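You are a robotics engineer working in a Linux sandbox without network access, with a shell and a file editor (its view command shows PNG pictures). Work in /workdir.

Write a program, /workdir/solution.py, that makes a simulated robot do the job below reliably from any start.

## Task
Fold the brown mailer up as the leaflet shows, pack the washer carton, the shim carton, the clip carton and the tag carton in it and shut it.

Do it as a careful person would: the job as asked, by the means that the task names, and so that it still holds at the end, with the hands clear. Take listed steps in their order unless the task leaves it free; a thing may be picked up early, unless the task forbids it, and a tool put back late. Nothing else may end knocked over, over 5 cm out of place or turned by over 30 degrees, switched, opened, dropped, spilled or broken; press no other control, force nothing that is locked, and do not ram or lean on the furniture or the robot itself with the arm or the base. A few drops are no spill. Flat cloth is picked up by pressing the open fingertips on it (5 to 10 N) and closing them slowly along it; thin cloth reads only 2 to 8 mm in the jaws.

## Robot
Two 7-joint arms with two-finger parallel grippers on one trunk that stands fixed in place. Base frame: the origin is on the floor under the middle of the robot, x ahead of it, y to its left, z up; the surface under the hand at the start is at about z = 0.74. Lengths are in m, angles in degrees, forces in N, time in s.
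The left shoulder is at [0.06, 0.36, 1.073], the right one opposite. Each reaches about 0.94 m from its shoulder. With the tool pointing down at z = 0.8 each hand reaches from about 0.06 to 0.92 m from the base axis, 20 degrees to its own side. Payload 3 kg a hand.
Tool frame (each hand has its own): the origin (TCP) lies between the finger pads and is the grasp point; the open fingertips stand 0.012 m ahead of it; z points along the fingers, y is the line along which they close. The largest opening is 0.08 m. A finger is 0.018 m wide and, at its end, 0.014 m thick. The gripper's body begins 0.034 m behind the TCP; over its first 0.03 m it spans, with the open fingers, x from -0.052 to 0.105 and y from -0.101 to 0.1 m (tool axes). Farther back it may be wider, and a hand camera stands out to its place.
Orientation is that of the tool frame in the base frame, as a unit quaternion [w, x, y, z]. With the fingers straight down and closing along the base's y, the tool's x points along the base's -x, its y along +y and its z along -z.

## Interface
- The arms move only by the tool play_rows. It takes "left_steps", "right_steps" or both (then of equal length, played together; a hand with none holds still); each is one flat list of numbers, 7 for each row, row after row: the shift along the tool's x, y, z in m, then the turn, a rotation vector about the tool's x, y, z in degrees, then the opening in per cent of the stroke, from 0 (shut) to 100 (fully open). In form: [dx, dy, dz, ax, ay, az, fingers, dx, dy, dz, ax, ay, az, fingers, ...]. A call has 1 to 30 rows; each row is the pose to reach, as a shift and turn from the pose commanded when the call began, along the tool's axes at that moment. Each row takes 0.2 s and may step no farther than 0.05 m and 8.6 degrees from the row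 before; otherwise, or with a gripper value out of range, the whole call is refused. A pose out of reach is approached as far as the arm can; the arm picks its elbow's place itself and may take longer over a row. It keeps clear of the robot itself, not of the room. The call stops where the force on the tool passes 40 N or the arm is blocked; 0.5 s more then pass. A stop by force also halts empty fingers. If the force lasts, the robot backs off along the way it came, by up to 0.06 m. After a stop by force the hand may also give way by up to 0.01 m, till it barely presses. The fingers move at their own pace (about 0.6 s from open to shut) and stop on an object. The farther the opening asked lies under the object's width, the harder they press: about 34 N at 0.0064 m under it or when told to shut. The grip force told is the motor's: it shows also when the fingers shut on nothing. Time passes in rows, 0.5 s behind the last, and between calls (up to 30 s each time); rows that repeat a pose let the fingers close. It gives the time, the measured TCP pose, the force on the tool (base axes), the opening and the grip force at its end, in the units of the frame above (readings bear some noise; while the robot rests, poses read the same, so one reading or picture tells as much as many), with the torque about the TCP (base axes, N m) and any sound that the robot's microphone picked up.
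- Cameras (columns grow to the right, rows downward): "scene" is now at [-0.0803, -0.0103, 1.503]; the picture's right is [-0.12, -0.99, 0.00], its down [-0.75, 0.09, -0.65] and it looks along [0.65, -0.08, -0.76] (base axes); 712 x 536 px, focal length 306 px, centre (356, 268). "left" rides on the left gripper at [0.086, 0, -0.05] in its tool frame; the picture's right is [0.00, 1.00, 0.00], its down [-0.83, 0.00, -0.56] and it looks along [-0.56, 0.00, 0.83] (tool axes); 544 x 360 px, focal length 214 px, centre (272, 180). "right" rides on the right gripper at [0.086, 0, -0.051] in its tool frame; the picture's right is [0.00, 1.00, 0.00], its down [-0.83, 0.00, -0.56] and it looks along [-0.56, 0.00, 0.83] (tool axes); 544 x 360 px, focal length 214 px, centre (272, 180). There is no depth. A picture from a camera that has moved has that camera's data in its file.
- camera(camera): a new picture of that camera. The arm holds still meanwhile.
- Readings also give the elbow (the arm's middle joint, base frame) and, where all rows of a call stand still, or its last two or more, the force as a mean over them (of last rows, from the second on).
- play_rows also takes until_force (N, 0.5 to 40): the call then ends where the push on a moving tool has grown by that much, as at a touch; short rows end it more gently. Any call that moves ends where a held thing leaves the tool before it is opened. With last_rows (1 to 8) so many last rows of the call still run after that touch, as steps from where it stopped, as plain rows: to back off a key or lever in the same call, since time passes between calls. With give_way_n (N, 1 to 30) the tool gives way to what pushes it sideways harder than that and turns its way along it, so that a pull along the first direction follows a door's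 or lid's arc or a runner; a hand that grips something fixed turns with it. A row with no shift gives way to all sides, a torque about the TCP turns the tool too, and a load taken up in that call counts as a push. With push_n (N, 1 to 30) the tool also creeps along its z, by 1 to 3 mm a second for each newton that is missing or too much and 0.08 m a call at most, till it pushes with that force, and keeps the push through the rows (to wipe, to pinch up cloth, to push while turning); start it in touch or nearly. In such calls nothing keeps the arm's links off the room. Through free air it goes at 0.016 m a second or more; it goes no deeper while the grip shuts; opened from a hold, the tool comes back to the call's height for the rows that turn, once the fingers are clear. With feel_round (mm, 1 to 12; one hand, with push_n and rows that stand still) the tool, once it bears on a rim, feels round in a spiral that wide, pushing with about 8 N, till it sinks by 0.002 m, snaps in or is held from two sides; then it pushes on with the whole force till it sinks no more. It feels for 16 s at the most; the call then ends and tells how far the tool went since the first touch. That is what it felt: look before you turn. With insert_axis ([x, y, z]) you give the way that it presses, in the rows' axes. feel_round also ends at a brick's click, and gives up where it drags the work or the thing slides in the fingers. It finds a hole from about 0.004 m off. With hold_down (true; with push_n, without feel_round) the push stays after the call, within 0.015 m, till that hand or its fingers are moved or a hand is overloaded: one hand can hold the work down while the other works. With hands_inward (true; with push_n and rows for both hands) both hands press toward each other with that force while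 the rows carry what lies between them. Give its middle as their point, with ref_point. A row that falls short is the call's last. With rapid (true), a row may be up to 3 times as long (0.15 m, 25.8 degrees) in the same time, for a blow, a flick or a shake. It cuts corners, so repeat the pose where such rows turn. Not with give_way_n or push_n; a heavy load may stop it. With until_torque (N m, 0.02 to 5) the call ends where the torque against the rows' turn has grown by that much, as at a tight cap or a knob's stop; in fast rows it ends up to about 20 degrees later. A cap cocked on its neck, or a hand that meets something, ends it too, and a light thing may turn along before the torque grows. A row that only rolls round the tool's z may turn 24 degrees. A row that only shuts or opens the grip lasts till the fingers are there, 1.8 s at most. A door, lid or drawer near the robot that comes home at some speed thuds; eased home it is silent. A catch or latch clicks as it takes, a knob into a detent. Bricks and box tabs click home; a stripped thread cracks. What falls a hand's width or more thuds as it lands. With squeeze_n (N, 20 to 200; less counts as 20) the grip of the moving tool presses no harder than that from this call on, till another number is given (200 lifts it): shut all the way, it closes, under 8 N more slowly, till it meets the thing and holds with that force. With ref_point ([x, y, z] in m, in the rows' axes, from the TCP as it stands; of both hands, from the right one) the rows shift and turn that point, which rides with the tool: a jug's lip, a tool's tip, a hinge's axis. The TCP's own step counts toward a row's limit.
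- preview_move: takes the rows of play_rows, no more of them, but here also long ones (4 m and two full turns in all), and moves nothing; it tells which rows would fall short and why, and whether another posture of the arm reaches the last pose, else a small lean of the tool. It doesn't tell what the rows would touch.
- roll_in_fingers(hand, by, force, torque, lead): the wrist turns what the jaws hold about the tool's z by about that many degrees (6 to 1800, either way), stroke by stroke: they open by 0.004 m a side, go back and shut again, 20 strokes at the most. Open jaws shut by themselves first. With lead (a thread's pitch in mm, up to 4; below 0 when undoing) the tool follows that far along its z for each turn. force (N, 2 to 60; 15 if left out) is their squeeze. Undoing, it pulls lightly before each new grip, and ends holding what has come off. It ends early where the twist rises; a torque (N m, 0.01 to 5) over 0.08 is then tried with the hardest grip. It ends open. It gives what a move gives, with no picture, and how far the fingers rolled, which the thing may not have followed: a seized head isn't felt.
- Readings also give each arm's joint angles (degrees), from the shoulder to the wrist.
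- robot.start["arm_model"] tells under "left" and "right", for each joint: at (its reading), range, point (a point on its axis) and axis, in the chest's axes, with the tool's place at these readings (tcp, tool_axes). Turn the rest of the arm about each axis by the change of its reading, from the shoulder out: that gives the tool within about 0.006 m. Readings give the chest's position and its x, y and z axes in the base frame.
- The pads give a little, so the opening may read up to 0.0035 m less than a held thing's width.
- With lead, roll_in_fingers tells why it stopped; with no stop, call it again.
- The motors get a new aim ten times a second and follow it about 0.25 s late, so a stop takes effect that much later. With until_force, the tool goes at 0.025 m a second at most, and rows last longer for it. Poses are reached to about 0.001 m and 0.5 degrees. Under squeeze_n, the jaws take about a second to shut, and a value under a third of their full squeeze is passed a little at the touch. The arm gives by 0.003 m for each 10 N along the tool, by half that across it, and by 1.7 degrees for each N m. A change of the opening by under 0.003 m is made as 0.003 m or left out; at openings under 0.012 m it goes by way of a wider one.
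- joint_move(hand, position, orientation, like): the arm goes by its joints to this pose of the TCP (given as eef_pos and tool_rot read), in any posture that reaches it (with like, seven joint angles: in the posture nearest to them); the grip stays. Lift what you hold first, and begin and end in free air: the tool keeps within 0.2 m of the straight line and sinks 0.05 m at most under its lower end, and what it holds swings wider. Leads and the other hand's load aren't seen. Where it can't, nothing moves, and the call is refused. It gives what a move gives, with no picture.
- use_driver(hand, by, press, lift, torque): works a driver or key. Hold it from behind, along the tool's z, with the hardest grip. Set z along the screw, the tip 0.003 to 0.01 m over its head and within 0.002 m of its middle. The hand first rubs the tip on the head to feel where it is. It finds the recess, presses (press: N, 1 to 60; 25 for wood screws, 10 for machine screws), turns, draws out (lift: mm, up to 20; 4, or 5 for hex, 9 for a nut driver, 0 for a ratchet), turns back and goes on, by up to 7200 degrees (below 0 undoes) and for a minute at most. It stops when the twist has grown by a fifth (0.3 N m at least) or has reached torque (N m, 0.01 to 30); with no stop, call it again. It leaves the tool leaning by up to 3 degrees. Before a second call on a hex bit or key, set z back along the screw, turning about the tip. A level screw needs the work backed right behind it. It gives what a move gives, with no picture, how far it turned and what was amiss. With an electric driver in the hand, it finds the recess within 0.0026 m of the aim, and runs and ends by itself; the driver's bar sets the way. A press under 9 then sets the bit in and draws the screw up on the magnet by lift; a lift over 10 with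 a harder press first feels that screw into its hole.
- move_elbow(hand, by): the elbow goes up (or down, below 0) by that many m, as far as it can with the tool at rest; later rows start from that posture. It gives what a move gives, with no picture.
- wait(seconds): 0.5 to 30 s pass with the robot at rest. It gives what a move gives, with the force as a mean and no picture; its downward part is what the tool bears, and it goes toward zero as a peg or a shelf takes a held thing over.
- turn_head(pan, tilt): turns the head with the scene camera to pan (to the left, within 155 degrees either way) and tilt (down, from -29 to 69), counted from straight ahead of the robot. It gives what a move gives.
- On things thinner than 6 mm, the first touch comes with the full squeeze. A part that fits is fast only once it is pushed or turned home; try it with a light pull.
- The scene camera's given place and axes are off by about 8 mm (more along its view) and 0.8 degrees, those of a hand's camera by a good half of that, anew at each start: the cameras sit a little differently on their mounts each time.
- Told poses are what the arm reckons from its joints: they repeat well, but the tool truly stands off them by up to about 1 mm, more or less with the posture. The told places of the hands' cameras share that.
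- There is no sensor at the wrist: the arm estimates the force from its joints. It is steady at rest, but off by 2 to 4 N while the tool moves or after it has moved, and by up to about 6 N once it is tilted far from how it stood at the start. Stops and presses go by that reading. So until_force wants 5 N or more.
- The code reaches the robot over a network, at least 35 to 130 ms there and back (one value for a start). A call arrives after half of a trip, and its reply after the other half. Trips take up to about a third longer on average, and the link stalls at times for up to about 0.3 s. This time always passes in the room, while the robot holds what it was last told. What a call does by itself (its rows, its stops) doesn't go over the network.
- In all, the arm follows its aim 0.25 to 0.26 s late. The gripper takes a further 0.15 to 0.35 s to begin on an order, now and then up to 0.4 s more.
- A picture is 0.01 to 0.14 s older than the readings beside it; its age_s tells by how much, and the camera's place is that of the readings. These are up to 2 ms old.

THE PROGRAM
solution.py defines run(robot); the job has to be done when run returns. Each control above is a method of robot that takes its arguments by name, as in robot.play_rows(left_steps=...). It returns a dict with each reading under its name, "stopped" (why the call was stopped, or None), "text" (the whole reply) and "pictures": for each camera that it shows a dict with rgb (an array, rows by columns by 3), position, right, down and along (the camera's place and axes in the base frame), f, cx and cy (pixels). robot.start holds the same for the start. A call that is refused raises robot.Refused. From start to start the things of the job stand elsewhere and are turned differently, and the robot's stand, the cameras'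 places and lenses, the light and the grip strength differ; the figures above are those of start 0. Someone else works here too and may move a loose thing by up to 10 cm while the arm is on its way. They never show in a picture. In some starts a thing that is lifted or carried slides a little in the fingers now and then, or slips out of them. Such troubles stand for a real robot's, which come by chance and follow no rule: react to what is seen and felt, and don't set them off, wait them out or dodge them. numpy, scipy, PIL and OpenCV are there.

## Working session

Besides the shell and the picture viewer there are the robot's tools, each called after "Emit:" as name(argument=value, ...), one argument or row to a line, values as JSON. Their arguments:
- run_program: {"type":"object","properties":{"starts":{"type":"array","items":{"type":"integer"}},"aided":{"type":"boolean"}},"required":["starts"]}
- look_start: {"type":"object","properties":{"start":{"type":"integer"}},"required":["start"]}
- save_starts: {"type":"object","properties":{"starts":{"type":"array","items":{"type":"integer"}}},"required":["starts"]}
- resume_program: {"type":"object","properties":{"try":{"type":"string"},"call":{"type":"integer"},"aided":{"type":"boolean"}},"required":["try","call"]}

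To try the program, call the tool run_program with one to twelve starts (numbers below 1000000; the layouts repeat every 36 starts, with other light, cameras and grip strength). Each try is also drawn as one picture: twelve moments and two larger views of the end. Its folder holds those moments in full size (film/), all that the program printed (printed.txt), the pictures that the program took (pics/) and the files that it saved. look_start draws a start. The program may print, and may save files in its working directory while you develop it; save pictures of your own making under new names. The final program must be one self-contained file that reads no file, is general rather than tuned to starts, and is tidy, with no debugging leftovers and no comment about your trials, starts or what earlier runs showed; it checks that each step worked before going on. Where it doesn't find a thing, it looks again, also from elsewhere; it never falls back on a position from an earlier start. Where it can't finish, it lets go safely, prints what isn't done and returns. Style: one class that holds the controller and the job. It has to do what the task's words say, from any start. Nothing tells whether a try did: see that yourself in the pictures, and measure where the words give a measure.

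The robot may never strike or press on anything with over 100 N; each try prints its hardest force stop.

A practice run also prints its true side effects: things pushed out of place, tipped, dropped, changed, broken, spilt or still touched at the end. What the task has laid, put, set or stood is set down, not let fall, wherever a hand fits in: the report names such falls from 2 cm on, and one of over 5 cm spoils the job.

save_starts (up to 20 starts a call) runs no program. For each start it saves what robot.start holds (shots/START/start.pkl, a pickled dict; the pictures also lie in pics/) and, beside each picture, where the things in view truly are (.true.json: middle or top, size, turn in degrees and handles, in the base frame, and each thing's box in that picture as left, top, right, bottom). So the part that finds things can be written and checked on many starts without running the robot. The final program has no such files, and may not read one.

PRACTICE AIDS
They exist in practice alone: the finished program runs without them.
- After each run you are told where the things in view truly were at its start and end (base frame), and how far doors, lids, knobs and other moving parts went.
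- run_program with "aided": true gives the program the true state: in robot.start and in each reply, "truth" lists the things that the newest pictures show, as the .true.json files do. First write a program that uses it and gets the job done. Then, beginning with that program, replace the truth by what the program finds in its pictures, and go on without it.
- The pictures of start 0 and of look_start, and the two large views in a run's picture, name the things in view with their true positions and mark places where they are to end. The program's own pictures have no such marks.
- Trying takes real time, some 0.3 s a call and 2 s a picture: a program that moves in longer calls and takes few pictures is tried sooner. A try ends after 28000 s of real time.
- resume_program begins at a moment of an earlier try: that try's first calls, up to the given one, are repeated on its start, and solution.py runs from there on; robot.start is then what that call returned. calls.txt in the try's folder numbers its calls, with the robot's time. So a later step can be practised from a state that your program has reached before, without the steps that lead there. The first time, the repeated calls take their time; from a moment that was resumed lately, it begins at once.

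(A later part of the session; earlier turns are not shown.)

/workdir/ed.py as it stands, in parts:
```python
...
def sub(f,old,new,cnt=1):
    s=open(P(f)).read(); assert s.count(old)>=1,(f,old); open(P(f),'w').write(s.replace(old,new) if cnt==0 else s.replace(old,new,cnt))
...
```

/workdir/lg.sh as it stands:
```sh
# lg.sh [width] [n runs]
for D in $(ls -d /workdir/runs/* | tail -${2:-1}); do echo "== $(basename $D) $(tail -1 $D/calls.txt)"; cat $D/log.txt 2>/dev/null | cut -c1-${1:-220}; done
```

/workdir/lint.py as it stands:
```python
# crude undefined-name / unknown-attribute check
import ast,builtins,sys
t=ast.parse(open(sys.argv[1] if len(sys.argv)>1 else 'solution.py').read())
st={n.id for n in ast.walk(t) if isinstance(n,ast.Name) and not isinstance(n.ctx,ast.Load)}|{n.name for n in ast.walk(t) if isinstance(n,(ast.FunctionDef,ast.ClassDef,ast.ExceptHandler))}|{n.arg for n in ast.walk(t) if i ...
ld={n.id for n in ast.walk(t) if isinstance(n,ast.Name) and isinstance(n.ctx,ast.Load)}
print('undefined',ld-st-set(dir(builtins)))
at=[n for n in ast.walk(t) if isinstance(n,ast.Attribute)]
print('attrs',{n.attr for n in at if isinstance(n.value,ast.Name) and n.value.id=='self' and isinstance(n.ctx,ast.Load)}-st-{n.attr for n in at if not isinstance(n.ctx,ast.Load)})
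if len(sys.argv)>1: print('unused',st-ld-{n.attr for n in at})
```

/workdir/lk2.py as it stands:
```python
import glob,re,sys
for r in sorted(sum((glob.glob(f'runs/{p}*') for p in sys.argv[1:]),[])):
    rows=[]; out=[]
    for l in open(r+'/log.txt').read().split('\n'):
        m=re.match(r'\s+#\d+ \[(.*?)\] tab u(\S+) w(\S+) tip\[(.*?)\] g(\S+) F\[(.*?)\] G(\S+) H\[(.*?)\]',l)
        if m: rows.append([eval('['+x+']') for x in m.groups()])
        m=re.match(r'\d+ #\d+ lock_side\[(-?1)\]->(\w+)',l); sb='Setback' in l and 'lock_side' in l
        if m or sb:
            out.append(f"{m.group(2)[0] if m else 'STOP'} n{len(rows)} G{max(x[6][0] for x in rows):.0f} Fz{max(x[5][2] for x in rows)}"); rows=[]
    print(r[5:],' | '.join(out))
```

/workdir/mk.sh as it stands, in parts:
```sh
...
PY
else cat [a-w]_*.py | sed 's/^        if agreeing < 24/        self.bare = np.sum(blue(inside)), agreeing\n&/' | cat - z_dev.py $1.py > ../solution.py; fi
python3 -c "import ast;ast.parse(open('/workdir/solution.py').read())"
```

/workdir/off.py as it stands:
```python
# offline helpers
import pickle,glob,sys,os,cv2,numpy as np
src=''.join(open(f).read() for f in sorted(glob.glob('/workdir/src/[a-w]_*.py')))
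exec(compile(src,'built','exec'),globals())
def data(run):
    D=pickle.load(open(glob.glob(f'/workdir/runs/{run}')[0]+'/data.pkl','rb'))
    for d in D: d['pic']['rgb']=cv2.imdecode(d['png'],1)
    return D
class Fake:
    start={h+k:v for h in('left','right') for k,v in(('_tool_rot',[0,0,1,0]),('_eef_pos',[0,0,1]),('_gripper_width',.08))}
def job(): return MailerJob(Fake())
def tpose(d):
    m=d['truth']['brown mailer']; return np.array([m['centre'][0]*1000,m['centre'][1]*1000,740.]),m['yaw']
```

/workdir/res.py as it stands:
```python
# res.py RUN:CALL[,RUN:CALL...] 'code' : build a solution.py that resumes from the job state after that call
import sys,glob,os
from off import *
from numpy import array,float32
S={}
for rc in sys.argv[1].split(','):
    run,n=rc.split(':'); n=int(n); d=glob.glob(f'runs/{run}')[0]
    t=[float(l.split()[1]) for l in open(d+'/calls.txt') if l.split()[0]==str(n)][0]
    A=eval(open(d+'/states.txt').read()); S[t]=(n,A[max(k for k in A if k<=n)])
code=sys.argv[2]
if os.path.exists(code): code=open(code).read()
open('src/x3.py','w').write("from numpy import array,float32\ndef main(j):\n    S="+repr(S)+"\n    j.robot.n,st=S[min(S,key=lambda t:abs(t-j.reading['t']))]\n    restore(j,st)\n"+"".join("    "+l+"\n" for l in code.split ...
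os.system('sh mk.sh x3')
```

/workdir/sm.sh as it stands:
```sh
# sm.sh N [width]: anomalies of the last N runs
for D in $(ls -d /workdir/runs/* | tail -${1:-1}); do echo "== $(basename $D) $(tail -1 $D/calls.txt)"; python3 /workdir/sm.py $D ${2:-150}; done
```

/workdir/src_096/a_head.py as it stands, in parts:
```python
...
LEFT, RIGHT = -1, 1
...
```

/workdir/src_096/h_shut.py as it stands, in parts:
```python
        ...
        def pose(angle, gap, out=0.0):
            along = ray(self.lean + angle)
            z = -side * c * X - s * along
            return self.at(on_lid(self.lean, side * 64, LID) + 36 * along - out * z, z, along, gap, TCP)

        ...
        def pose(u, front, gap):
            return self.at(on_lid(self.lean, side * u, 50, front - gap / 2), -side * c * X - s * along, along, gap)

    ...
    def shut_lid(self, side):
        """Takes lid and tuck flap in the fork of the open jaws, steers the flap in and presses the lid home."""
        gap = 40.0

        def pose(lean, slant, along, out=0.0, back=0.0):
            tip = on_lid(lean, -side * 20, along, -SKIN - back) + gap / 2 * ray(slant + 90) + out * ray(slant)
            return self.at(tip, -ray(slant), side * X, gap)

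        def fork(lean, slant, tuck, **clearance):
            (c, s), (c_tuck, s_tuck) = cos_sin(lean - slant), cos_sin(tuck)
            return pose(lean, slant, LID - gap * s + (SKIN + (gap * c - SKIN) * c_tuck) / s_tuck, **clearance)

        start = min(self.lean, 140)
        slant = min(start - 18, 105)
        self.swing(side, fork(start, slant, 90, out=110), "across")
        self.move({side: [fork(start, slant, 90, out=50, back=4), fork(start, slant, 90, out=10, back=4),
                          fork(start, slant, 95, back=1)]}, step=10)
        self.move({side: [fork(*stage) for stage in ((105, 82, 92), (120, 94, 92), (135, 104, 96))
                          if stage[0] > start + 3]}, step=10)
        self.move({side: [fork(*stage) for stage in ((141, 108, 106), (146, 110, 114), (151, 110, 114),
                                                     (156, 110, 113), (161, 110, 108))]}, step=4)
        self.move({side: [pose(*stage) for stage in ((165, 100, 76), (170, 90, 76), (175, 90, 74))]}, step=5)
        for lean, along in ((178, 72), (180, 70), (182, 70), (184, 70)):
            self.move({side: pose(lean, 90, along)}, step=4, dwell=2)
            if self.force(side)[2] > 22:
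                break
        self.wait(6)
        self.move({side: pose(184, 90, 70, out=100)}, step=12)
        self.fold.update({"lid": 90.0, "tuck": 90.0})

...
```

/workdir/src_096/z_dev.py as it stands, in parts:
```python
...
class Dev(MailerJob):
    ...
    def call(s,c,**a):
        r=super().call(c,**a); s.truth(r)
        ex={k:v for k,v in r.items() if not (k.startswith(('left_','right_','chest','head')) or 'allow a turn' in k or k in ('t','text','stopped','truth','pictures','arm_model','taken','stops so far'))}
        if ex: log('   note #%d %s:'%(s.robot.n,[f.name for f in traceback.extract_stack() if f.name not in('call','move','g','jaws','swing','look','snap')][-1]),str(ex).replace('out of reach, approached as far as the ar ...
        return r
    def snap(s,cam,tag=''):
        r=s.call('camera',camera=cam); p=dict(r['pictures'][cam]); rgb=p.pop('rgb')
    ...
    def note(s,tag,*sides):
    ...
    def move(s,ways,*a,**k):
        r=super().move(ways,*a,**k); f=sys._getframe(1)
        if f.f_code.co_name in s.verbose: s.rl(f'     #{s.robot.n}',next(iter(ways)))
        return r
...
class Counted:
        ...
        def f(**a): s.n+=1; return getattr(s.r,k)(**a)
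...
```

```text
truly, at the start (base frame, m): brown mailer middle [0.493, -0.096, 0.741], turned -89.0 degrees; washer carton middle [0.396, 0.183, 0.749], turned -150.0 degrees; brown mailer inside top [0.497, -0.096, 0.743], turned -89.0 degrees; shim carton middle [0.454, 0.273, 0.749], turned -65.0 degrees; clip carton middle [0.659, -0.284, 0.749], turned -18.0 degrees; tag carton middle [0.672, -0.363, 0.749], turned 54.0 degrees; brown mailer right inner wall middle [0.498, -0.295, 0.741], turned to 0.0 degrees (shut 90.0, open 0.0); brown mailer right back ear middle [0.585, -0.215, 0.741], turned to 0.0 degrees (shut 90.0, open 0.0); brown mailer right wall top middle [0.497, -0.261, 0.741], turned to 0.0 degrees (shut 90.0, open 0.0); brown mailer left inner wall middle [0.489, 0.103, 0.741], turned to 0.0 degrees (shut 90.0, open 0.0); brown mailer right outer wall middle [0.496, -0.226, 0.741], turned to -0.0 degrees (shut 90.0, open 0.0); brown mailer left wall top middle [0.49, 0.069, 0.741], turned to 0.0 degrees (shut 90.0, open 0.0); brown mailer right lid wing middle [0.676, -0.203, 0.741], turned to 0.0 degrees (shut 90.0, open 0.0); heel block middle [0.648, -0.47, 0.75], turned -90.0 degrees; brown mailer left outer wall middle [0.49, 0.034, 0.741], turned to -0.0 degrees (shut 90.0, open 0.0); brown mailer left back ear middle [0.58, 0.027, 0.741], turned to 0.0 degrees (shut 90.0, open 0.0)
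truly, at the end (base frame, m): knurled nut middle [0.488, -0.465, 0.749], turned -90.0 degrees; thick washer middle [0.488, -0.535, 0.744], turned -90.0 degrees; brown mailer right wall top middle [0.454, -0.146, 0.805], turned to 88.2 degrees (shut 90.0, open 0.0); clamp strap middle [0.563, -0.5, 0.746], turned -90.0 degrees; brown mailer right outer wall middle [0.454, -0.15, 0.773], turned to 89.6 degrees (shut 90.0, open 0.0); brown mailer right inner wall middle [0.454, -0.142, 0.774], turned to 91.1 degrees (shut 90.0, open 0.0); brown mailer right lid wing middle [0.456, -0.134, 0.78], turned to 100.1 degrees (shut 90.0, open 0.0); heel block middle [0.648, -0.47, 0.75], turned -90.0 degrees; tee bolt middle [0.648, -0.535, 0.776], turned -90.0 degrees; brown mailer lid middle [0.456, -0.051, 0.803], turned to 91.5 degrees (shut 90.0, open 0.0); die holder middle [0.443, -0.71, 0.749], turned -90.0 degrees; brown mailer left wall top middle [0.455, 0.044, 0.805], turned to 87.6 degrees (shut 90.0, open 0.0); brown mailer tuck flap middle [0.399, -0.051, 0.773], turned to 88.1 degrees (shut 90.0, open 0.0); brown mailer front wall middle [0.396, -0.051, 0.773], turned to 89.7 degrees (shut 90.0, open 0.0)
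truly, parts that move: brown mailer right inner wall turns from 90 (shut) to 0 (open) degrees: 0 at the start, 0 to 113.1 on the way, 91.1 at the end; brown mailer right back ear turns from 90 (shut) to 0 (open) degrees: 0 at the start, -67 to 150.5 on the way, 89.5 at the end; brown mailer right wall top turns from 90 (shut) to 0 (open) degrees: 0 at the start, 0 to 99.1 on the way, 88.2 at the end; brown mailer left inner wall turns from 90 (shut) to 0 (open) degrees: 0 at the start, 0 to 118.6 on the way, 91.7 at the end; brown mailer right outer wall turns from 90 (shut) to 0 (open) degrees: -0 at the start, -0.6 to 90.4 on the way, 89.6 at the end; brown mailer left wall top turns from 90 (shut) to 0 (open) degrees: 0 at the start, 0 to 99.3 on the way, 87.6 at the end; brown mailer right lid wing turns from 90 (shut) to 0 (open) degrees: 0 at the start, -7.5 to 169.3 on the way, 100.1 at the end; brown mailer left outer wall turns from 90 (shut) to 0 (open) degrees: -0 at the start, -0.6 to 90.4 on the way, 89.6 at the end

start 174: the program ran to its end; ended at 799 s after 432 calls; force stops 0; side effects: none; picture: runs/101_start174/film.png
truly, at the start (base frame, m): brown mailer middle [0.569, 0.063, 0.741], turned -67.0 degrees; washer carton middle [0.489, 0.339, 0.749], turned 161.0 degrees; brown mailer inside top [0.572, 0.064, 0.743], turned -67.0 degrees; shim carton middle [0.75, 0.295, 0.749], turned -109.0 degrees; clip carton middle [0.516, -0.238, 0.749], turned -165.0 degrees; tag carton middle [0.77, -0.266, 0.749], turned -141.0 degrees; brown mailer right front ear middle [0.533, -0.083, 0.741], turned to -0.0 degrees (shut 90.0, open 0.0); brown mailer right wall top middle [0.632, -0.09, 0.741], turned to 0.0 degrees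 (shut 90.0, open 0.0); brown mailer right inner wall middle [0.645, -0.121, 0.741], turned to 0.0 degrees (shut 90.0, open 0.0); brown mailer right outer wall middle [0.619, -0.057, 0.741], turned to -0.0 degrees (shut 90.0, open 0.0); brown mailer front wall middle [0.485, 0.028, 0.741], turned to 0.0 degrees (shut 90.0, open 0.0); brown mailer left back ear middle [0.605, 0.209, 0.741], turned to 0.0 degrees (shut 90.0, open 0.0); brown mailer left lid wing middle [0.693, 0.234, 0.741], turned to 0.0 degrees (shut 90.0, open 0.0); brown mailer left inner wall middle [0.492, 0.247, 0.741], turned to 0.0 degrees (shut 90.0, open 0.0); brown mailer left wall top middle [0.505, 0.215, 0.741], turned to 0.0 degrees (shut 90.0, open 0.0); brown mailer right back ear middle [0.698, -0.015, 0.741], turned to 0.0 degrees (shut 90.0, open 0.0)
truly, at the end (base frame, m): knurled nut middle [0.588, -0.365, 0.749], turned -90.0 degrees; thick washer middle [0.588, -0.435, 0.744], turned -90.0 degrees; die holder middle [0.543, -0.61, 0.749], turned -90.0 degrees; brown mailer left wall top middle [0.55, 0.13, 0.805], turned to 87.3 degrees (shut 90.0, open 0.0); clamp strap middle [0.663, -0.4, 0.746], turned -90.0 degrees; brown mailer left outer wall middle [0.55, 0.133, 0.773], turned to 89.6 degrees (shut 90.0, open 0.0); brown mailer left lid wing middle [0.552, 0.118, 0.78], turned to 100.0 degrees (shut 90.0, open 0.0)
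truly, parts that move: brown mailer right front ear turns from 90 (shut) to 0 (open) degrees: -0 at the start, -0 to 157.1 on the way, 89.5 at the end; brown mailer right wall top turns from 90 (shut) to 0 (open) degrees: 0 at the start, 0 to 99.4 on the way, 87.3 at the end; brown mailer right inner wall turns from 90 (shut) to 0 (open) degrees: 0 at the start, 0 to 114.4 on the way, 92.1 at the end; brown mailer right outer wall turns from 90 (shut) to 0 (open) degrees: -0 at the start, -0.4 to 90.4 on the way, 89.6 at the end; brown mailer front wall turns from 90 (shut) to 0 (open) degrees: 0 at the start, 0 to 124.8 on the way, 90.1 at the end; brown mailer left back ear turns from 90 (shut) to 0 (open) degrees: 0 at the start, -38.8 to 154.9 on the way, 89.5 at the end; brown mailer left lid wing turns from 90 (shut) to 0 (open) degrees: 0 at the start, 0 to 172 on the way, 100 at the end; brown mailer left inner wall turns from 90 (shut) to 0 (open) degrees: 0 at the start, 0 to 117.4 on the way, 92.1 at the end

start 175: the program ran to its end; ended at 826 s after 453 calls; force stops 0; side effects: none; picture: runs/101_start175/film.png
truly, at the start (base frame, m): brown mailer middle [0.507, -0.013, 0.741], turned -67.0 degrees; washer carton middle [0.59, 0.32, 0.749], turned 15.0 degrees; brown mailer inside top [0.511, -0.012, 0.743], turned -67.0 degrees; shim carton middle [0.677, 0.304, 0.749], turned -126.0 degrees; clip carton middle [0.755, -0.124, 0.749], turned -135.0 degrees; tag carton middle [0.67, -0.287, 0.749], turned -14.0 degrees; brown mailer right inner wall middle [0.585, -0.197, 0.741], turned to 0.0 degrees (shut 90.0, open 0.0); brown mailer right wall top middle [0.572, -0.165, 0.741], turned to 0.0 degrees (shut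 90.0, open 0.0); brown mailer right outer wall middle [0.558, -0.133, 0.741], turned to -0.0 degrees (shut 90.0, open 0.0); brown mailer right front ear middle [0.473, -0.16, 0.741], turned to -0.0 degrees (shut 90.0, open 0.0); brown mailer right back ear middle [0.637, -0.09, 0.741], turned to 0.0 degrees (shut 90.0, open 0.0); knurled nut middle [0.488, -0.365, 0.749], turned -90.0 degrees; heel block middle [0.648, -0.37, 0.75], turned -90.0 degrees; brown mailer front wall middle [0.424, -0.049, 0.741], turned to 0.0 degrees (shut 90.0, open 0.0); clamp strap middle [0.563, -0.4, 0.746], turned -90.0 degrees; brown mailer left inner wall middle [0.429, 0.17, 0.741], turned to 0.0 degrees (shut 90.0, open 0.0)
truly, at the end (base frame, m): knurled nut middle [0.488, -0.365, 0.749], turned -90.0 degrees; thick washer middle [0.488, -0.435, 0.744], turned -90.0 degrees; clamp strap middle [0.563, -0.4, 0.746], turned -90.0 degrees; die holder middle [0.443, -0.61, 0.749], turned -90.0 degrees; brown mailer left wall top middle [0.452, 0.127, 0.805], turned to 88.1 degrees (shut 90.0, open 0.0); brown mailer left outer wall middle [0.453, 0.13, 0.773], turned to 89.6 degrees (shut 90.0, open 0.0); tee bolt middle [0.648, -0.435, 0.776], turned -90.0 degrees; brown mailer left inner wall middle [0.452, 0.123, 0.774], turned to 91.2 degrees (shut 90.0, open 0.0); brown mailer left lid wing middle [0.454, 0.115, 0.78], turned to 98.9 degrees (shut 90.0, open 0.0); heel block middle [0.648, -0.37, 0.75], turned -90.0 degrees; slotted bolster middle [0.589, -0.61, 0.76], turned -90.0 degrees; brown mailer right wall top middle [0.448, -0.063, 0.805], turned to 87.7 degrees (shut 90.0, open 0.0); brown mailer right outer wall middle [0.448, -0.067, 0.773], turned to 89.6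 degrees (shut 90.0, open 0.0); brown mailer right inner wall middle [0.448, -0.059, 0.774], turned to 91.6 degrees (shut 90.0, open 0.0); brown mailer right lid wing middle [0.45, -0.051, 0.78], turned to 99.5 degrees (shut 90.0, open 0.0); brown mailer lid middle [0.452, 0.032, 0.803], turned to 91.5 degrees (shut 90.0, open 0.0)
truly, parts that move: brown mailer right inner wall turns from 90 (shut) to 0 (open) degrees: 0 at the start, 0 to 112 on the way, 91.6 at the end; brown mailer right wall top turns from 90 (shut) to 0 (open) degrees: 0 at the start, 0 to 98.3 on the way, 87.7 at the end; brown mailer right outer wall turns from 90 (shut) to 0 (open) degrees: -0 at the start, -0 to 90.4 on the way, 89.6 at the end; brown mailer right front ear turns from 90 (shut) to 0 (open) degrees: -0 at the start, -0 to 151.6 on the way, 89.5 at the end; brown mailer right back ear turns from 90 (shut) to 0 (open) degrees: 0 at the start, -68.3 to 153.8 on the way, 89.5 at the end; brown mailer front wall turns from 90 (shut) to 0 (open) degrees: 0 at the start, 0 to 125.4 on the way, 89.9 at the end; brown mailer left inner wall turns from 90 (shut) to 0 (open) degrees: 0 at the start, 0 to 110.1 on the way, 91.2 at the end; brown mailer right lid wing turns from 90 (shut) to 0 (open) degrees: 0 at the start, -10.7 to 168.4 on the way, 99.5 at the end

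start 176: the program ran to its end; ended at 912 s after 480 calls; force stops 0; side effects: none; picture: runs/101_start176/film.png
truly, at the start (base frame, m): brown mailer middle [0.552, -0.06, 0.741], turned -122.0 degrees; washer carton middle [0.678, 0.296, 0.749], turned 62.0 degrees; brown mailer inside top [0.556, -0.062, 0.743], turned -122.0 degrees; shim carton middle [0.707, 0.213, 0.749], turned 153.0 degrees; clip carton middle [0.521, -0.32, 0.749], turned -119.0 degrees; tag carton middle [0.72, -0.339, 0.749], turned 77.0 degrees; brown mailer left front ear middle [0.54, 0.09, 0.741], turned to -0.0 degrees (shut 90.0, open 0.0); brown mailer left inner wall middle [0.657, 0.11, 0.741], turned to 0.0 degrees (shut 90.0, open 0.0); brown mailer left wall top middle [0.639, 0.08, 0.741], turned to 0.0 degrees (shut 90.0, open 0.0); brown mailer right back ear middle [0.565, -0.21, 0.741], turned to 0.0 degrees (shut 90.0, open 0.0); brown mailer left outer wall middle [0.62, 0.051, 0.741], turned to -0.0 degrees (shut 90.0, open 0.0); brown mailer right lid wing middle [0.648, -0.248, 0.741], turned to 0.0 degrees (shut 90.0, open 0.0); brown mailer right outer wall middle [0.484, -0.171, 0.741], turned to -0.0 degrees (shut 90.0, open 0.0); brown mailer right wall top middle [0.466, -0.2, 0.741], turned to 0.0 degrees (shut 90.0, open 0.0); brown mailer right inner wall middle [0.448, -0.23, 0.741], turned to 0.0 degrees (shut 90.0, open 0.0); brown mailer back wall middle [0.63, -0.107, 0.741], turned to -0.0 degrees (shut 90.0, open 0.0)
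truly, at the end (base frame, m): knurled nut middle [0.538, -0.415, 0.749], turned -90.0 degrees; thick washer middle [0.538, -0.485, 0.744], turned -90.0 degrees; clamp strap middle [0.613, -0.45, 0.746], turned -90.0 degrees; brown mailer left wall top middle [0.499, 0.095, 0.805], turned to 87.9 degrees (shut 90.0, open 0.0); brown mailer right wall top middle [0.502, -0.095, 0.805], turned to 87.8 degrees (shut 90.0, open 0.0); die holder middle [0.493, -0.66, 0.749], turned -90.0 degrees; brown mailer left outer wall middle [0.499, 0.098, 0.773], turned to 89.6 degrees (shut 90.0, open 0.0); brown mailer right outer wall middle [0.502, -0.099, 0.773], turned to 89.6 degrees (shut 90.0, open 0.0); brown mailer left inner wall middle [0.499, 0.091, 0.774], turned to 91.5 degrees (shut 90.0, open 0.0); brown mailer right inner wall middle [0.502, -0.092, 0.774], turned to 91.6 degrees (shut 90.0, open 0.0); brown mailer left lid wing middle [0.5, 0.083, 0.78], turned to 99.4 degrees (shut 90.0, open 0.0); brown mailer right lid wing middle [0.503, -0.083, 0.78], turned to 99.3 degrees (shut 90.0, open 0.0); tee bolt middle [0.698, -0.485, 0.776], turned -90.0 degrees; heel block middle [0.698, -0.42, 0.75], turned -90.0 degrees
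truly, parts that move: brown mailer left front ear turns from 90 (shut) to 0 (open) degrees: -0 at the start, -0 to 156.5 on the way, 89.5 at the end; brown mailer left inner wall turns from 90 (shut) to 0 (open) degrees: 0 at the start, 0 to 116.3 on the way, 91.5 at the end; brown mailer left wall top turns from 90 (shut) to 0 (open) degrees: 0 at the start, 0 to 99.3 on the way, 87.9 at the end; brown mailer right back ear turns from 90 (shut) to 0 (open) degrees: 0 at the start, -70.5 to 153.1 on the way, 89.5 at the end; brown mailer left outer wall turns from 90 (shut) to 0 (open) degrees: -0 at the start, -0 to 90.4 on the way, 89.6 at the end; brown mailer right lid wing turns from 90 (shut) to 0 (open) degrees: 0 at the start, -9.6 to 169.1 on the way, 99.3 at the end; brown mailer right outer wall turns from 90 (shut) to 0 (open) degrees: -0 at the start, -0.6 to 90.4 on the way, 89.6 at the end; brown mailer right wall top turns from 90 (shut) to 0 (open) degrees: 0 at the start, 0 to 99.4 on the way, 87.8 at the end

start 177: the program ran to its end; ended at 981 s after 534 calls; force stops 1, the hardest at 40 N; side effects: none; picture: runs/101_start177/film.png
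truly, at the start (base frame, m): brown mailer middle [0.562, -0.006, 0.741], turned -94.0 degrees; washer carton middle [0.673, 0.164, 0.749], turned -44.0 degrees; brown mailer inside top [0.566, -0.006, 0.743], turned -94.0 degrees; shim carton middle [0.801, 0.184, 0.749], turned 9.0 degrees; clip carton middle [0.484, -0.295, 0.749], turned 105.0 degrees; tag carton middle [0.739, -0.229, 0.749], turned 7.0 degrees; brown mailer right inner wall middle [0.548, -0.205, 0.741], turned to 0.0 degrees (shut 90.0, open 0.0); brown mailer left inner wall middle [0.576, 0.193, 0.741], turned to 0.0 degrees (shut 90.0, open 0.0); knurled nut middle [0.538, -0.465, 0.749], turned -90.0 degrees; brown mailer right wall top middle [0.551, -0.17, 0.741], turned to 0.0 degrees (shut 90.0, open 0.0); brown mailer left wall top middle [0.573, 0.159, 0.741], turned to 0.0 degrees (shut 90.0, open 0.0); brown mailer right outer wall middle [0.553, -0.136, 0.741], turned to -0.0 degrees (shut 90.0, open 0.0); brown mailer left outer wall middle [0.571, 0.124, 0.741], turned to -0.0 degrees (shut 90.0, open 0.0); clamp strap middle [0.613, -0.5, 0.746], turned -90.0 degrees; heel block middle [0.698, -0.47, 0.75], turned -90.0 degrees; brown mailer left back ear middle [0.659, 0.109, 0.741], turned to -0.0 degrees (shut 90.0, open 0.0)
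truly, at the end (base frame, m): knurled nut middle [0.538, -0.465, 0.749], turned -90.0 degrees; thick washer middle [0.538, -0.535, 0.744], turned -90.0 degrees; brown mailer right wall top middle [0.495, -0.142, 0.805], turned to 87.6 degrees (shut 90.0, open 0.0); brown mailer right outer wall middle [0.495, -0.145, 0.773], turned to 89.6 degrees (shut 90.0, open 0.0); clamp strap middle [0.613, -0.5, 0.746], turned -90.0 degrees; brown mailer right inner wall middle [0.495, -0.138, 0.774], turned to 91.7 degrees (shut 90.0, open 0.0); brown mailer right lid wing middle [0.496, -0.13, 0.78], turned to 99.2 degrees (shut 90.0, open 0.0); heel block middle [0.698, -0.47, 0.75], turned -90.0 degrees; brown mailer left wall top middle [0.493, 0.049, 0.805], turned to 86.6 degrees (shut 90.0, open 0.0); brown mailer lid middle [0.495, -0.047, 0.803], turned to 91.5 degrees (shut 90.0, open 0.0); die holder middle [0.493, -0.71, 0.749], turned -90.0 degrees; tee bolt middle [0.698, -0.535, 0.776], turned -90.0 degrees
truly, parts that move: brown mailer right inner wall turns from 90 (shut) to 0 (open) degrees: 0 at the start, 0 to 119.2 on the way, 91.7 at the end; brown mailer left inner wall turns from 90 (shut) to 0 (open) degrees: 0 at the start, -0.1 to 119.3 on the way, 92.8 at the end; brown mailer right wall top turns from 90 (shut) to 0 (open) degrees: 0 at the start, 0 to 98.8 on the way, 87.6 at the end; brown mailer left wall top turns from 90 (shut) to 0 (open) degrees: 0 at the start, -0.1 to 99.2 on the way, 86.6 at the end; brown mailer right outer wall turns from 90 (shut) to 0 (open) degrees: -0 at the start, -0 to 90.4 on the way, 89.6 at the end; brown mailer left outer wall turns from 90 (shut) to 0 (open) degrees: -0 at the start, -0.2 to 90.4 on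 the way, 89.6 at the end; brown mailer left back ear turns from 90 (shut) to 0 (open) degrees: -0 at the start, -35.4 to 151.3 on the way, 89.5 at the end; brown mailer right back ear turns from 90 (shut) to 0 (open) degrees: 0 at the start, -63.2 to 154.9 on the way, 89.5 at the end

start 178: the program ran to its end; ended at 831 s after 449 calls; force stops 0; side effects: none; picture: runs/101_start178/film.png
truly, at the start (base frame, m): brown mailer middle [0.569, -0.068, 0.741], turned -81.0 degrees; washer carton middle [0.598, 0.258, 0.749], turned -57.0 degrees; brown mailer inside top [0.573, -0.067, 0.743], turned -81.0 degrees; shim carton middle [0.776, 0.22, 0.749], turned 72.0 degrees; clip carton middle [0.495, -0.375, 0.749], turned 31.0 degrees; tag carton middle [0.48, -0.286, 0.749], turned -176.0 degrees; brown mailer right front ear middle [0.499, -0.201, 0.741], turned to -0.0 degrees (shut 90.0, open 0.0); brown mailer right outer wall middle [0.589, -0.196, 0.741], turned to -0.0 degrees (shut 90.0, open 0.0); brown mailer right wall top middle [0.594, -0.231, 0.741], turned to 0.0 degrees (shut 90.0, open 0.0); brown mailer right inner wall middle [0.599, -0.265, 0.741], turned to 0.0 degrees (shut 90.0, open 0.0); brown mailer left inner wall middle [0.539, 0.129, 0.741], turned to 0.0 degrees (shut 90.0, open 0.0); brown mailer front wall middle [0.48, -0.081, 0.741], turned to 0.0 degrees (shut 90.0, open 0.0); brown mailer left wall top middle [0.544, 0.095, 0.741], turned to 0.0 degrees (shut 90.0, open 0.0); brown mailer left outer wall middle [0.55, 0.061, 0.741], turned to -0.0 degrees (shut 90.0, open 0.0); brown mailer left front ear middle [0.463, 0.039, 0.741], turned to -0.0 degrees (shut 90.0, open 0.0); brown mailer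 right back ear middle [0.676, -0.174, 0.741], turned to 0.0 degrees (shut 90.0, open 0.0)
truly, at the end (base frame, m): knurled nut middle [0.588, -0.465, 0.749], turned -90.0 degrees; brown mailer right wall top middle [0.543, -0.14, 0.805], turned to 87.1 degrees (shut 90.0, open 0.0); thick washer middle [0.588, -0.535, 0.744], turned -90.0 degrees; brown mailer right outer wall middle [0.542, -0.143, 0.773], turned to 89.6 degrees (shut 90.0, open 0.0); brown mailer right inner wall middle [0.543, -0.136, 0.774], turned to 92.2 degrees (shut 90.0, open 0.0); brown mailer right lid wing middle [0.544, -0.128, 0.78], turned to 100.1 degrees (shut 90.0, open 0.0); clamp strap middle [0.663, -0.5, 0.746], turned -90.0 degrees
truly, parts that move: brown mailer right front ear turns from 90 (shut) to 0 (open) degrees: -0 at the start, -0 to 153 on the way, 89.5 at the end; brown mailer right outer wall turns from 90 (shut) to 0 (open) degrees: -0 at the start, -0.7 to 90.4 on the way, 89.6 at the end; brown mailer right wall top turns from 90 (shut) to 0 (open) degrees: 0 at the start, 0 to 99.2 on the way, 87.1 at the end; brown mailer right inner wall turns from 90 (shut) to 0 (open) degrees: 0 at the start, 0 to 118.6 on the way, 92.2 at the end; brown mailer left inner wall turns from 90 (shut) to 0 (open) degrees: 0 at the start, 0 to 119.5 on the way, 93.6 at the end; brown mailer front wall turns from 90 (shut) to 0 (open) degrees: 0 at the start, 0 to 125.1 on the way, 90.2 at the end; brown mailer left wall top turns from 90 (shut) to 0 (open) degrees: 0 at the start, 0 to 99.3 on the way, 85.7 at the end; brown mailer left outer wall turns from 90 (shut) to 0 (open) degrees: -0 at the start, -0.3 to 90.4 on the way, 89.6 at the end
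```

```bash
cd /workdir; cp final_096.py solution.py; sh sm.sh 12 170; python3 lk2.py 101 2>&1 | cut -c1-200 | head -40
```

```text
== 101_start167 447 853.8 s joint_move
lock1 #178 True rwt=90 | lock-1 #238 True lwt=89 rwt=90 | w#267c[-36,21,12]0 | s#285c[-35,-24,12]1 | c#304c[34,17,12]1 | t#323c[36,-23,12]-0 | shut #428  | shut #434 llw=100 l=92 rlw=99 tf=88 | read lid 86/92 | read lid 90/92 | The mailer is packed and shut.
  least agree 42
== 101_start168 445 827.8 s joint_move
spot clip 0.13 traced [-11.7  53.8] -8 | read lid -24/-16 | lock1 #177 True rwt=89 | lock-1 #234 True lwt=88 rwt=89 | w#263c[-36,21,12]2 | s#281c[-35,-22,12]0 | c#300c[38,18,12]-1 | t#319c[36,-25,12]-1 | shut #424  | shut #431 llw=99 l=92 rlw=98 tf=88 | read lid 86/92 | read lid 90/92 | The mailer is packed and shut.
  least agree 45
== 101_start169 451 842.9 s joint_move
lock1 #178 True rwt=88 | lock-1 #241 True lwt=88 rwt=88 | w#271c[-35,18,12]-0 | s#289c[-35,-25,12]0 | c#309c[36,20,12]-0 | t#327c[37,-23,12]-0 | shut #431  | shut #438 llw=99 l=92 rlw=99 tf=88 | read lid 86/92 | read lid 90/92 | The mailer is packed and shut.
  least agree 45
== 101_start170 507 949.1 s joint_move
read lid -24/-15 | lock1 #178 True rwt=89 | lock-1 #241 True lwt=88 rwt=89 | w#271c[-37,21,12]-1 | s#292c[-292,202,9]-0 | s#297c[-292,202,9]-0 | s#315c[-34,-24,12]1 | c#334c[34,19,12]-0 | t#353c[34,-25,12]1 | read wing+ 90/99 | shut #457  | Setback: stopped in row 4 (left hand): passed its limit at 40 N ['closing', 'shut_lid', 'move', 'move'] | 883 #472 recover[]->None | m[0, -2, 1] 0 t0 bw=90 fw=90 liw=92 llw=100 low=90 lwt=88 l=89 riw=91 rlw=99 row=90 rwt=88 tf=90 | read lid 86/89 | shut #494 llw=100 l=92 rlw=99 tf=88 | read lid 86/92 | read lid 90/92 | The mailer is packed and shut.
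  least agree 43
== 101_start171 502 915.4 s joint_move
lock1 #187 True rwt=89 | lock-1 #250 True lwt=88 rwt=89 | w#279c[-35,23,12]1 | spot shim 0.76 traced [-0.2  0.4] -1 | s#317c[-34,-23,12]1 | c#336c[37,22,12]1 | t#355c[35,-27,12]1 | shut #482  | shut #489 llw=100 l=91 rlw=100 tf=88 | read lid 86/91 | read lid 90/91 | The mailer is packed and shut.
  least agree 43
== 101_start172 519 959.1 s joint_move
lock1 #177 True rwt=88 | lock-1 #249 True lwt=88 rwt=88 | w#297c[-34,22,12]1 | s#316c[-34,-24,12]1 | c#335c[35,22,12]-1 | t#373c[35,-22,12]-1 | shut #499  | shut #506 llw=100 l=92 rlw=100 tf=88 | read lid 86/92 | read lid 90/92 | The mailer is packed and shut.
  least agree 44
== 101_start173 446 855.9 s joint_move
lock1 #166 True rwt=90 | lock-1 #237 True lwt=89 rwt=90 | w#267c[-37,18,12]1 | s#285c[-35,-22,12]-0 | c#305c[35,21,12]-0 | t#323c[36,-24,12]-0 | shut #427  | shut #433 llw=101 l=92 rlw=100 tf=88 | read lid 86/92 | read lid 90/92 | The mailer is packed and shut.
  least agree 36
== 101_start174 432 798.6 s joint_move
lock1 #168 True rwt=88 | lock-1 #224 True lwt=88 rwt=88 | w#253c[-36,19,12]-0 | s#271c[-34,-23,12]-0 | c#290c[37,19,12]1 | t#308c[36,-23,12]1 | shut #413  | shut #419 llw=100 l=92 rlw=100 tf=88 | read lid 86/92 | read lid 90/92 | The mailer is packed and shut.
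  least agree 52
== 101_start175 453 826.3 s joint_move
lock1 #146 True rwt=89 | lock-1 #202 True lwt=89 rwt=89 | w#232c[-36,20,12]0 | s#250c[-35,-24,12]0 | c#288c[36,19,12]-1 | t#307c[35,-23,12]-0 | shut #433  | shut #440 llw=99 l=92 rlw=100 tf=88 | read lid 86/92 | read lid 90/92 | The mailer is packed and shut.
  least agree 43
== 101_start176 480 911.5 s joint_move
lock1 #175 True rwt=88 | lock-1 #228 True lwt=89 rwt=88 | w#258c[-34,18,12]-0 | spot shim 0.79 traced [-0.9  1.1] 0 | s#296c[-35,-25,12]2 | c#315c[37,20,12]-0 | t#333c[36,-24,12]-0 | read wing- 108/100 | shut #460  | shut #467 llw=99 l=92 rlw=99 tf=88 | read lid 86/92 | read lid 90/92 | The mailer is packed and shut.
  least agree 54
== 101_start177 534 980.7 s joint_move
lock1 #196 True rwt=90 |    note #255 lock_side: {'stopped in row 1 (right hand)': 'passed its limit at 40 N'} | Setback: stopped in row 1 (right hand): passed its limit at 40 N ['side_wall', 'lock_side', 'move', 'move'] | 480 #264 recover[]->None hold[1.0, 68.2, 52.0] | m[1, 0, 2] -0 t0 bw=89 fw=90 l=-20 rbe=90 rfe=90 riw=90 row=90 rwt=90 | lock-1 #282 True lwt=89 rwt=90 | w#312c[-36,21,12]0 | s#331c[-35,-24,12]-1 | c#350c[37,19,12]-0 |    note #380 carry: {'stopped in row 13 (right hand)': "changed by as much as was asked; the commanded pose now lies on the row's line, as far along as the tool got"} | t#388c[37,-22,12]0 | shut #521 llw=100 l=92 rlw=99 tf=88 | read lid 86/92 | read lid 89/92 | The mailer is packed and shut.
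  least agree 42
== 101_start178 449 830.7 s joint_move
   note #72 carry: {'stopped in row 5 (right hand)': "changed by as much as was asked; the commanded pose now lies on the row's line, as far along as the tool got"} | lock1 #177 True rwt=88 | lock-1 #239 True lwt=88 rwt=88 | w#268c[-35,19,12]-0 | s#286c[-35,-24,12]0 | c#305c[35,21,12]-0 | t#323c[34,-22,12]-0 | read wing+ 108/100 | read wing- 93/101 | shut #428  | shut #435 llw=101 l=92 rlw=100 tf=88 | read lid 86/92 | read lid 90/92 | The mailer is packed and shut.
  least agree 51
101_start167 T n11 G24 Fz14 | T n15 G24 Fz18
101_start168 T n11 G28 Fz19 | T n15 G28 Fz21
101_start169 T n15 G23 Fz18 | T n15 G22 Fz16
101_start170 T n15 G45 Fz19 | T n15 G45 Fz18
101_start171 T n15 G25 Fz17 | T n15 G26 Fz16
101_start172 T n15 G36 Fz20 | T n27 G36 Fz18
101_start173 T n15 G32 Fz20 | T n23 G32 Fz19
101_start174 T n19 G26 Fz18 | T n11 G25 Fz17
101_start175 T n11 G22 Fz17 | T n11 G22 Fz19
101_start176 T n11 G28 Fz20 | T n11 G28 Fz18
101_start177 T n31 G39 Fz20 | STOP n14 G39 Fz14 | T n11 G39 Fz18
101_start178 T n15 G34 Fz16 | T n11 G34 Fz16
```

```bash
cd /workdir && grep -n -E "clamp|stand_lid|shut_lid|read lid" runs/101_start170/log.txt | tail -9 | cut -c1-160; python3 - <<'PY'
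from ed import *
sub('z_dev.py',"        return r\n    verbose=","        if f.f_code.co_name=='shut_lid': s.note(f'     sl#{s.robot.n}',LEFT,RIGHT)\n        return r\n    verbose=")
sub('h_shut.py',"""        self.move({side: [pose(*stage) for stage in ((165, 100, 76), (170, 90, 76), (175, 90, 74))]}, step=5)
        for lean, along in ((178, 72), (180, 70), (182, 70), (184, 70)):
            self.move({side: pose(lean, 90, along)}, step=4, dwell=2)
""","""        # Once the flap is in, the hand leans back so that the front finger comes up over the lid's corner.
        self.move({side: [pose(*stage) for stage in ((165, 100, 76), (170, 90, 77), (173, 77, 77), (175, 78, 70))]},
                  step=5, twist=5)
        for lean in (178, 180, 182, 184):
            self.move({side: pose(lean, 90, 70)}, step=4, twist=5, dwell=2)
""")
PY
awk '$1>=440 && $1<=462' runs/101_start170/calls.txt | tr '\n' ';'
```

```text
155:841 #449 stand_lid[1]->None | m[0, -2, 1] 1 t0 bw=91 fw=90 liw=92 llw=100 low=90 lwt=88 l=5 riw=91 rlw=99 tf=64
156:   read lid=8/5
157:   note #457 shut_lid: {'stopped in row 4 (left hand)': 'the force on the tool passed its limit at 40 N (the readings are from after the stop)'}
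158:Setback: stopped in row 4 (left hand): the force on the tool passed its limit at 40 N (the readings are from after the stop); the commanded pose is now the 
163:   read lid=86/89
164:901 #484 clamp[-1]->None | m[0, -2, 1] 0 t0 bw=90 fw=90 llw=100 low=90 lwt=88 l=89 rlw=99 row=90 rwt=88 tf=91
165:926 #494 shut_lid[1]->None | m[0, -2, 1] 0 t0 bw=90 fw=90 llw=100 low=90 lwt=88 l=92 rlw=99 row=90 rwt=88 tf=88
167:   read lid=86/92
168:   read lid=90/92
440 820.0 s play_rows;441 821.2 s play_rows;442 822.4 s play_rows;443 823.6 s play_rows;444 825.3 s play_rows;445 828.7 s joint_move;446 830.3 s play_rows;447 836.9 s play_rows;448 837.7 s play_rows;449 840.7 s play_rows;450 844.1 s joint_move;451 844.2 s camera;452 847.1 s joint_move;453 850.1 s play_rows;454 852.5 s play_rows;455 855.7 s play_rows;456 857.5 s play_rows;457 858.7 s play_rows;458 860.9 s play_rows;459 862.9 s play_rows;460 864.9 s play_rows;461 866.9 s play_rows;462 868.1 s play_rows;
```

```bash
cd /workdir && python3 res.py 101_start170:451 "j.fold['lid']=8.0
j.shut_lid(RIGHT)
j.move({LEFT: shifted(j.goal[LEFT], j.axes @ (-40, 0, 60))})
j.free_box()
log('shut',j.is_shut()); j.note('end')" && python3 lint.py | tail -2
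```

```text
undefined set()
attrs set()
```

Emit:
resume_program(
  try="101_start170",
  call=451,
  aided=true,
)

```text
start 170: the program ran to its end; ended at 887 s after 21 calls; force stops 0; side effects: none; picture: runs/102_start170/film.png
truly, at the start (base frame, m): brown mailer middle [0.504, 0.07, 0.741], turned -55.0 degrees; washer carton middle [0.517, 0.354, 0.749], turned 26.0 degrees; brown mailer inside top [0.507, 0.072, 0.743], turned -55.0 degrees; shim carton middle [0.65, 0.313, 0.749], turned -147.0 degrees; clip carton middle [0.745, -0.228, 0.749], turned -52.0 degrees; tag carton middle [0.476, -0.269, 0.749], turned -178.0 degrees; brown mailer left lid wing middle [0.589, 0.263, 0.741], turned to 0.0 degrees (shut 90.0, open 0.0); brown mailer left back ear middle [0.508, 0.22, 0.741], turned to 0.0 degrees (shut 90.0, open 0.0); brown mailer left inner wall middle [0.39, 0.233, 0.741], turned to 0.0 degrees (shut 90.0, open 0.0); brown mailer left wall top middle [0.41, 0.205, 0.741], turned to 0.0 degrees (shut 90.0, open 0.0); brown mailer left outer wall middle [0.43, 0.177, 0.741], turned to -0.0 degrees (shut 90.0, open 0.0); brown mailer lid middle [0.651, 0.172, 0.741], turned to -0.0 degrees (shut 90.0, open 0.0); brown mailer back wall middle [0.578, 0.121, 0.741], turned to -0.0 degrees (shut 90.0, open 0.0); brown mailer right inner wall middle [0.617, -0.094, 0.741], turned to 0.0 degrees (shut 90.0, open 0.0); brown mailer right front ear middle [0.499, -0.081, 0.741], turned to -0.0 degrees (shut 90.0, open 0.0); brown mailer right wall top middle [0.597, -0.066, 0.741], turned to 0.0 degrees (shut 90.0, open 0.0)
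truly, at the end (base frame, m): brown mailer left wall top middle [0.45, 0.129, 0.805], turned to 87.7 degrees (shut 90.0, open 0.0); brown mailer right wall top middle [0.447, -0.061, 0.805], turned to 88.0 degrees (shut 90.0, open 0.0); brown mailer left outer wall middle [0.45, 0.132, 0.773], turned to 89.6 degrees (shut 90.0, open 0.0); brown mailer right outer wall middle [0.447, -0.065, 0.773], turned to 89.6 degrees (shut 90.0, open 0.0); brown mailer left inner wall middle [0.45, 0.125, 0.774], turned to 91.6 degrees (shut 90.0, open 0.0); brown mailer right inner wall middle [0.447, -0.057, 0.774], turned to 91.4 degrees (shut 90.0, open 0.0); brown mailer left lid wing middle [0.451, 0.117, 0.779], turned to 100.2 degrees (shut 90.0, open 0.0); brown mailer right lid wing middle [0.448, -0.049, 0.779], turned to 99.1 degrees (shut 90.0, open 0.0); knurled nut middle [0.488, -0.365, 0.749], turned -90.0 degrees; brown mailer lid middle [0.449, 0.034, 0.802], turned to 91.5 degrees (shut 90.0, open 0.0); clamp strap middle [0.563, -0.4, 0.746], turned -90.0 degrees; brown mailer back wall middle [0.507, 0.033, 0.773], turned to 90.6 degrees (shut 90.0, open 0.0); thick washer middle [0.488, -0.435, 0.744], turned -90.0 degrees; brown mailer front wall middle [0.389, 0.035, 0.773], turned to 89.8 degrees (shut 90.0, open 0.0); heel block middle [0.648, -0.37, 0.75], turned -90.0 degrees; tee bolt middle [0.648, -0.435, 0.776], turned -90.0 degrees
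truly, parts that move: brown mailer left lid wing turns from 90 (shut) to 0 (open) degrees: 0 at the start, 0 to 169.4 on the way, 100.2 at the end; brown mailer left back ear turns from 90 (shut) to 0 (open) degrees: 0 at the start, -38.3 to 155.8 on the way, 89.5 at the end; brown mailer left inner wall turns from 90 (shut) to 0 (open) degrees: 0 at the start, -0.1 to 119.6 on the way, 91.6 at the end; brown mailer left wall top turns from 90 (shut) to 0 (open) degrees: 0 at the start, -0.1 to 99.3 on the way, 87.7 at the end; brown mailer left outer wall turns from 90 (shut) to 0 (open) degrees: -0 at the start, -0.1 to 90.4 on the way, 89.6 at the end; brown mailer lid turns from 90 (shut) to 0 (open) degrees: -0 at the start, -74.2 to 91.5 on the way, 91.5 at the end; brown mailer back wall turns from 90 (shut) to 0 (open) degrees: -0 at the start, -5.2 to 104.5 on the way, 90.6 at the end; brown mailer right inner wall turns from 90 (shut) to 0 (open) degrees: 0 at the start, 0 to 119.9 on the way, 91.4 at the end
```

```bash
cd /workdir; sh lg.sh 200 1 | sed 's/ fw=90//; s/ low=90//; s/ row=90//'
```

```text
== 102_start170 472 887.4 s play_rows
849      sl#453 l:[-100.3, 10.2, 64.5] g59.7 F[-2, -1, 14] r:[-19.9, 26.9, 168.0] g40.2 F[2, 2, 2] | m[0, -2, 1] 1 t0 bw=91 lbe=90 lfe=90 liw=92 llw=100 lwt=88 l=8 rlw=99 tf=95
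851      sl#454 l:[-100.3, 10.2, 64.4] g59.7 F[-1, -2, 14] r:[-19.9, -25.8, 126.9] g40.3 F[3, 1, 3] | m[0, -2, 1] 1 t0 lbe=90 lfe=90 liw=92 llw=100 lwt=88 l=43 rlw=99 tf=97
855      sl#455 l:[-100.4, 10.2, 64.3] g59.7 F[-2, -1, 14] r:[-20.9, -34.2, 86.2] g40.8 F[1, 0, 4] | m[0, -2, 1] 1 t0 lbe=90 lfe=90 liw=92 llw=100 lwt=88 l=70 rlw=99 tf=105
   note #456 shut_lid: {'stopped in row 4 (right hand)': 'the held thing left the tool'}
858      sl#457 l:[-100.7, 10.3, 65.0] g59.8 F[-2, 0, 1] r:[-21.0, -31.1, 76.8] g39.7 F[0, -2, 4] | m[0, -2, 1] 1 t0 bw=90 lbe=90 lfe=90 liw=92 llw=100 lwt=88 l=87 tf=93
860      sl#458 l:[-100.6, 10.3, 65.0] g59.8 F[-1, 0, 1] r:[-19.9, -30.8, 68.2] g40.0 F[1, 2, 4] | m[0, -2, 1] 1 t0 bw=91 lbe=90 lfe=90 liw=92 llw=100 lwt=88 l=88 tf=91
861      sl#459 l:[-100.7, 10.3, 65.0] g59.8 F[-2, 0, 1] r:[-20.1, -30.8, 66.4] g40.0 F[1, 2, 4] | m[0, -2, 1] 1 t0 bw=91 lbe=90 lfe=90 liw=92 llw=100 lwt=88 l=89 tf=90
862      sl#460 l:[-100.7, 10.3, 65.0] g59.8 F[-2, 0, 1] r:[-20.1, -30.8, 64.5] g40.0 F[1, 2, 4] | m[0, -2, 1] 1 t0 bw=91 lbe=90 lfe=90 liw=92 llw=100 lwt=88 l=91 tf=89
863      sl#461 l:[-100.7, 10.3, 65.0] g59.8 F[-2, 1, 1] r:[-20.0, -30.9, 64.1] g39.8 F[3, 1, 10] | m[0, -2, 1] 1 t0 bw=91 lbe=90 lfe=90 liw=92 llw=100 lwt=88 l=92 tf=88
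872      sl#463 l:[-100.7, 10.3, 64.9] g59.8 F[-2, 0, 0] r:[-19.5, -30.5, 161.1] g40.0 F[0, 0, -3] | m[0, -2, 1] 1 t0 bw=91 lbe=90 lfe=90 liw=92 llw=100 lwt=88 l=92 tf=88
872 #463 shut_lid[1]->None | m[0, -2, 1] 1 t0 bw=91 lbe=90 lfe=90 liw=92 llw=100 lwt=88 l=92 tf=88
   locate 0.4 bare/agree 0/582 err[0.4, 1.9] -0.6
   read lid=86/92
   read lid=90/92
shut True
887 end | m[0, -2, 1] 1 t0 bw=91 liw=92 llw=100 lwt=88 l=92 riw=91 rlw=99 rwt=88 tf=88
```

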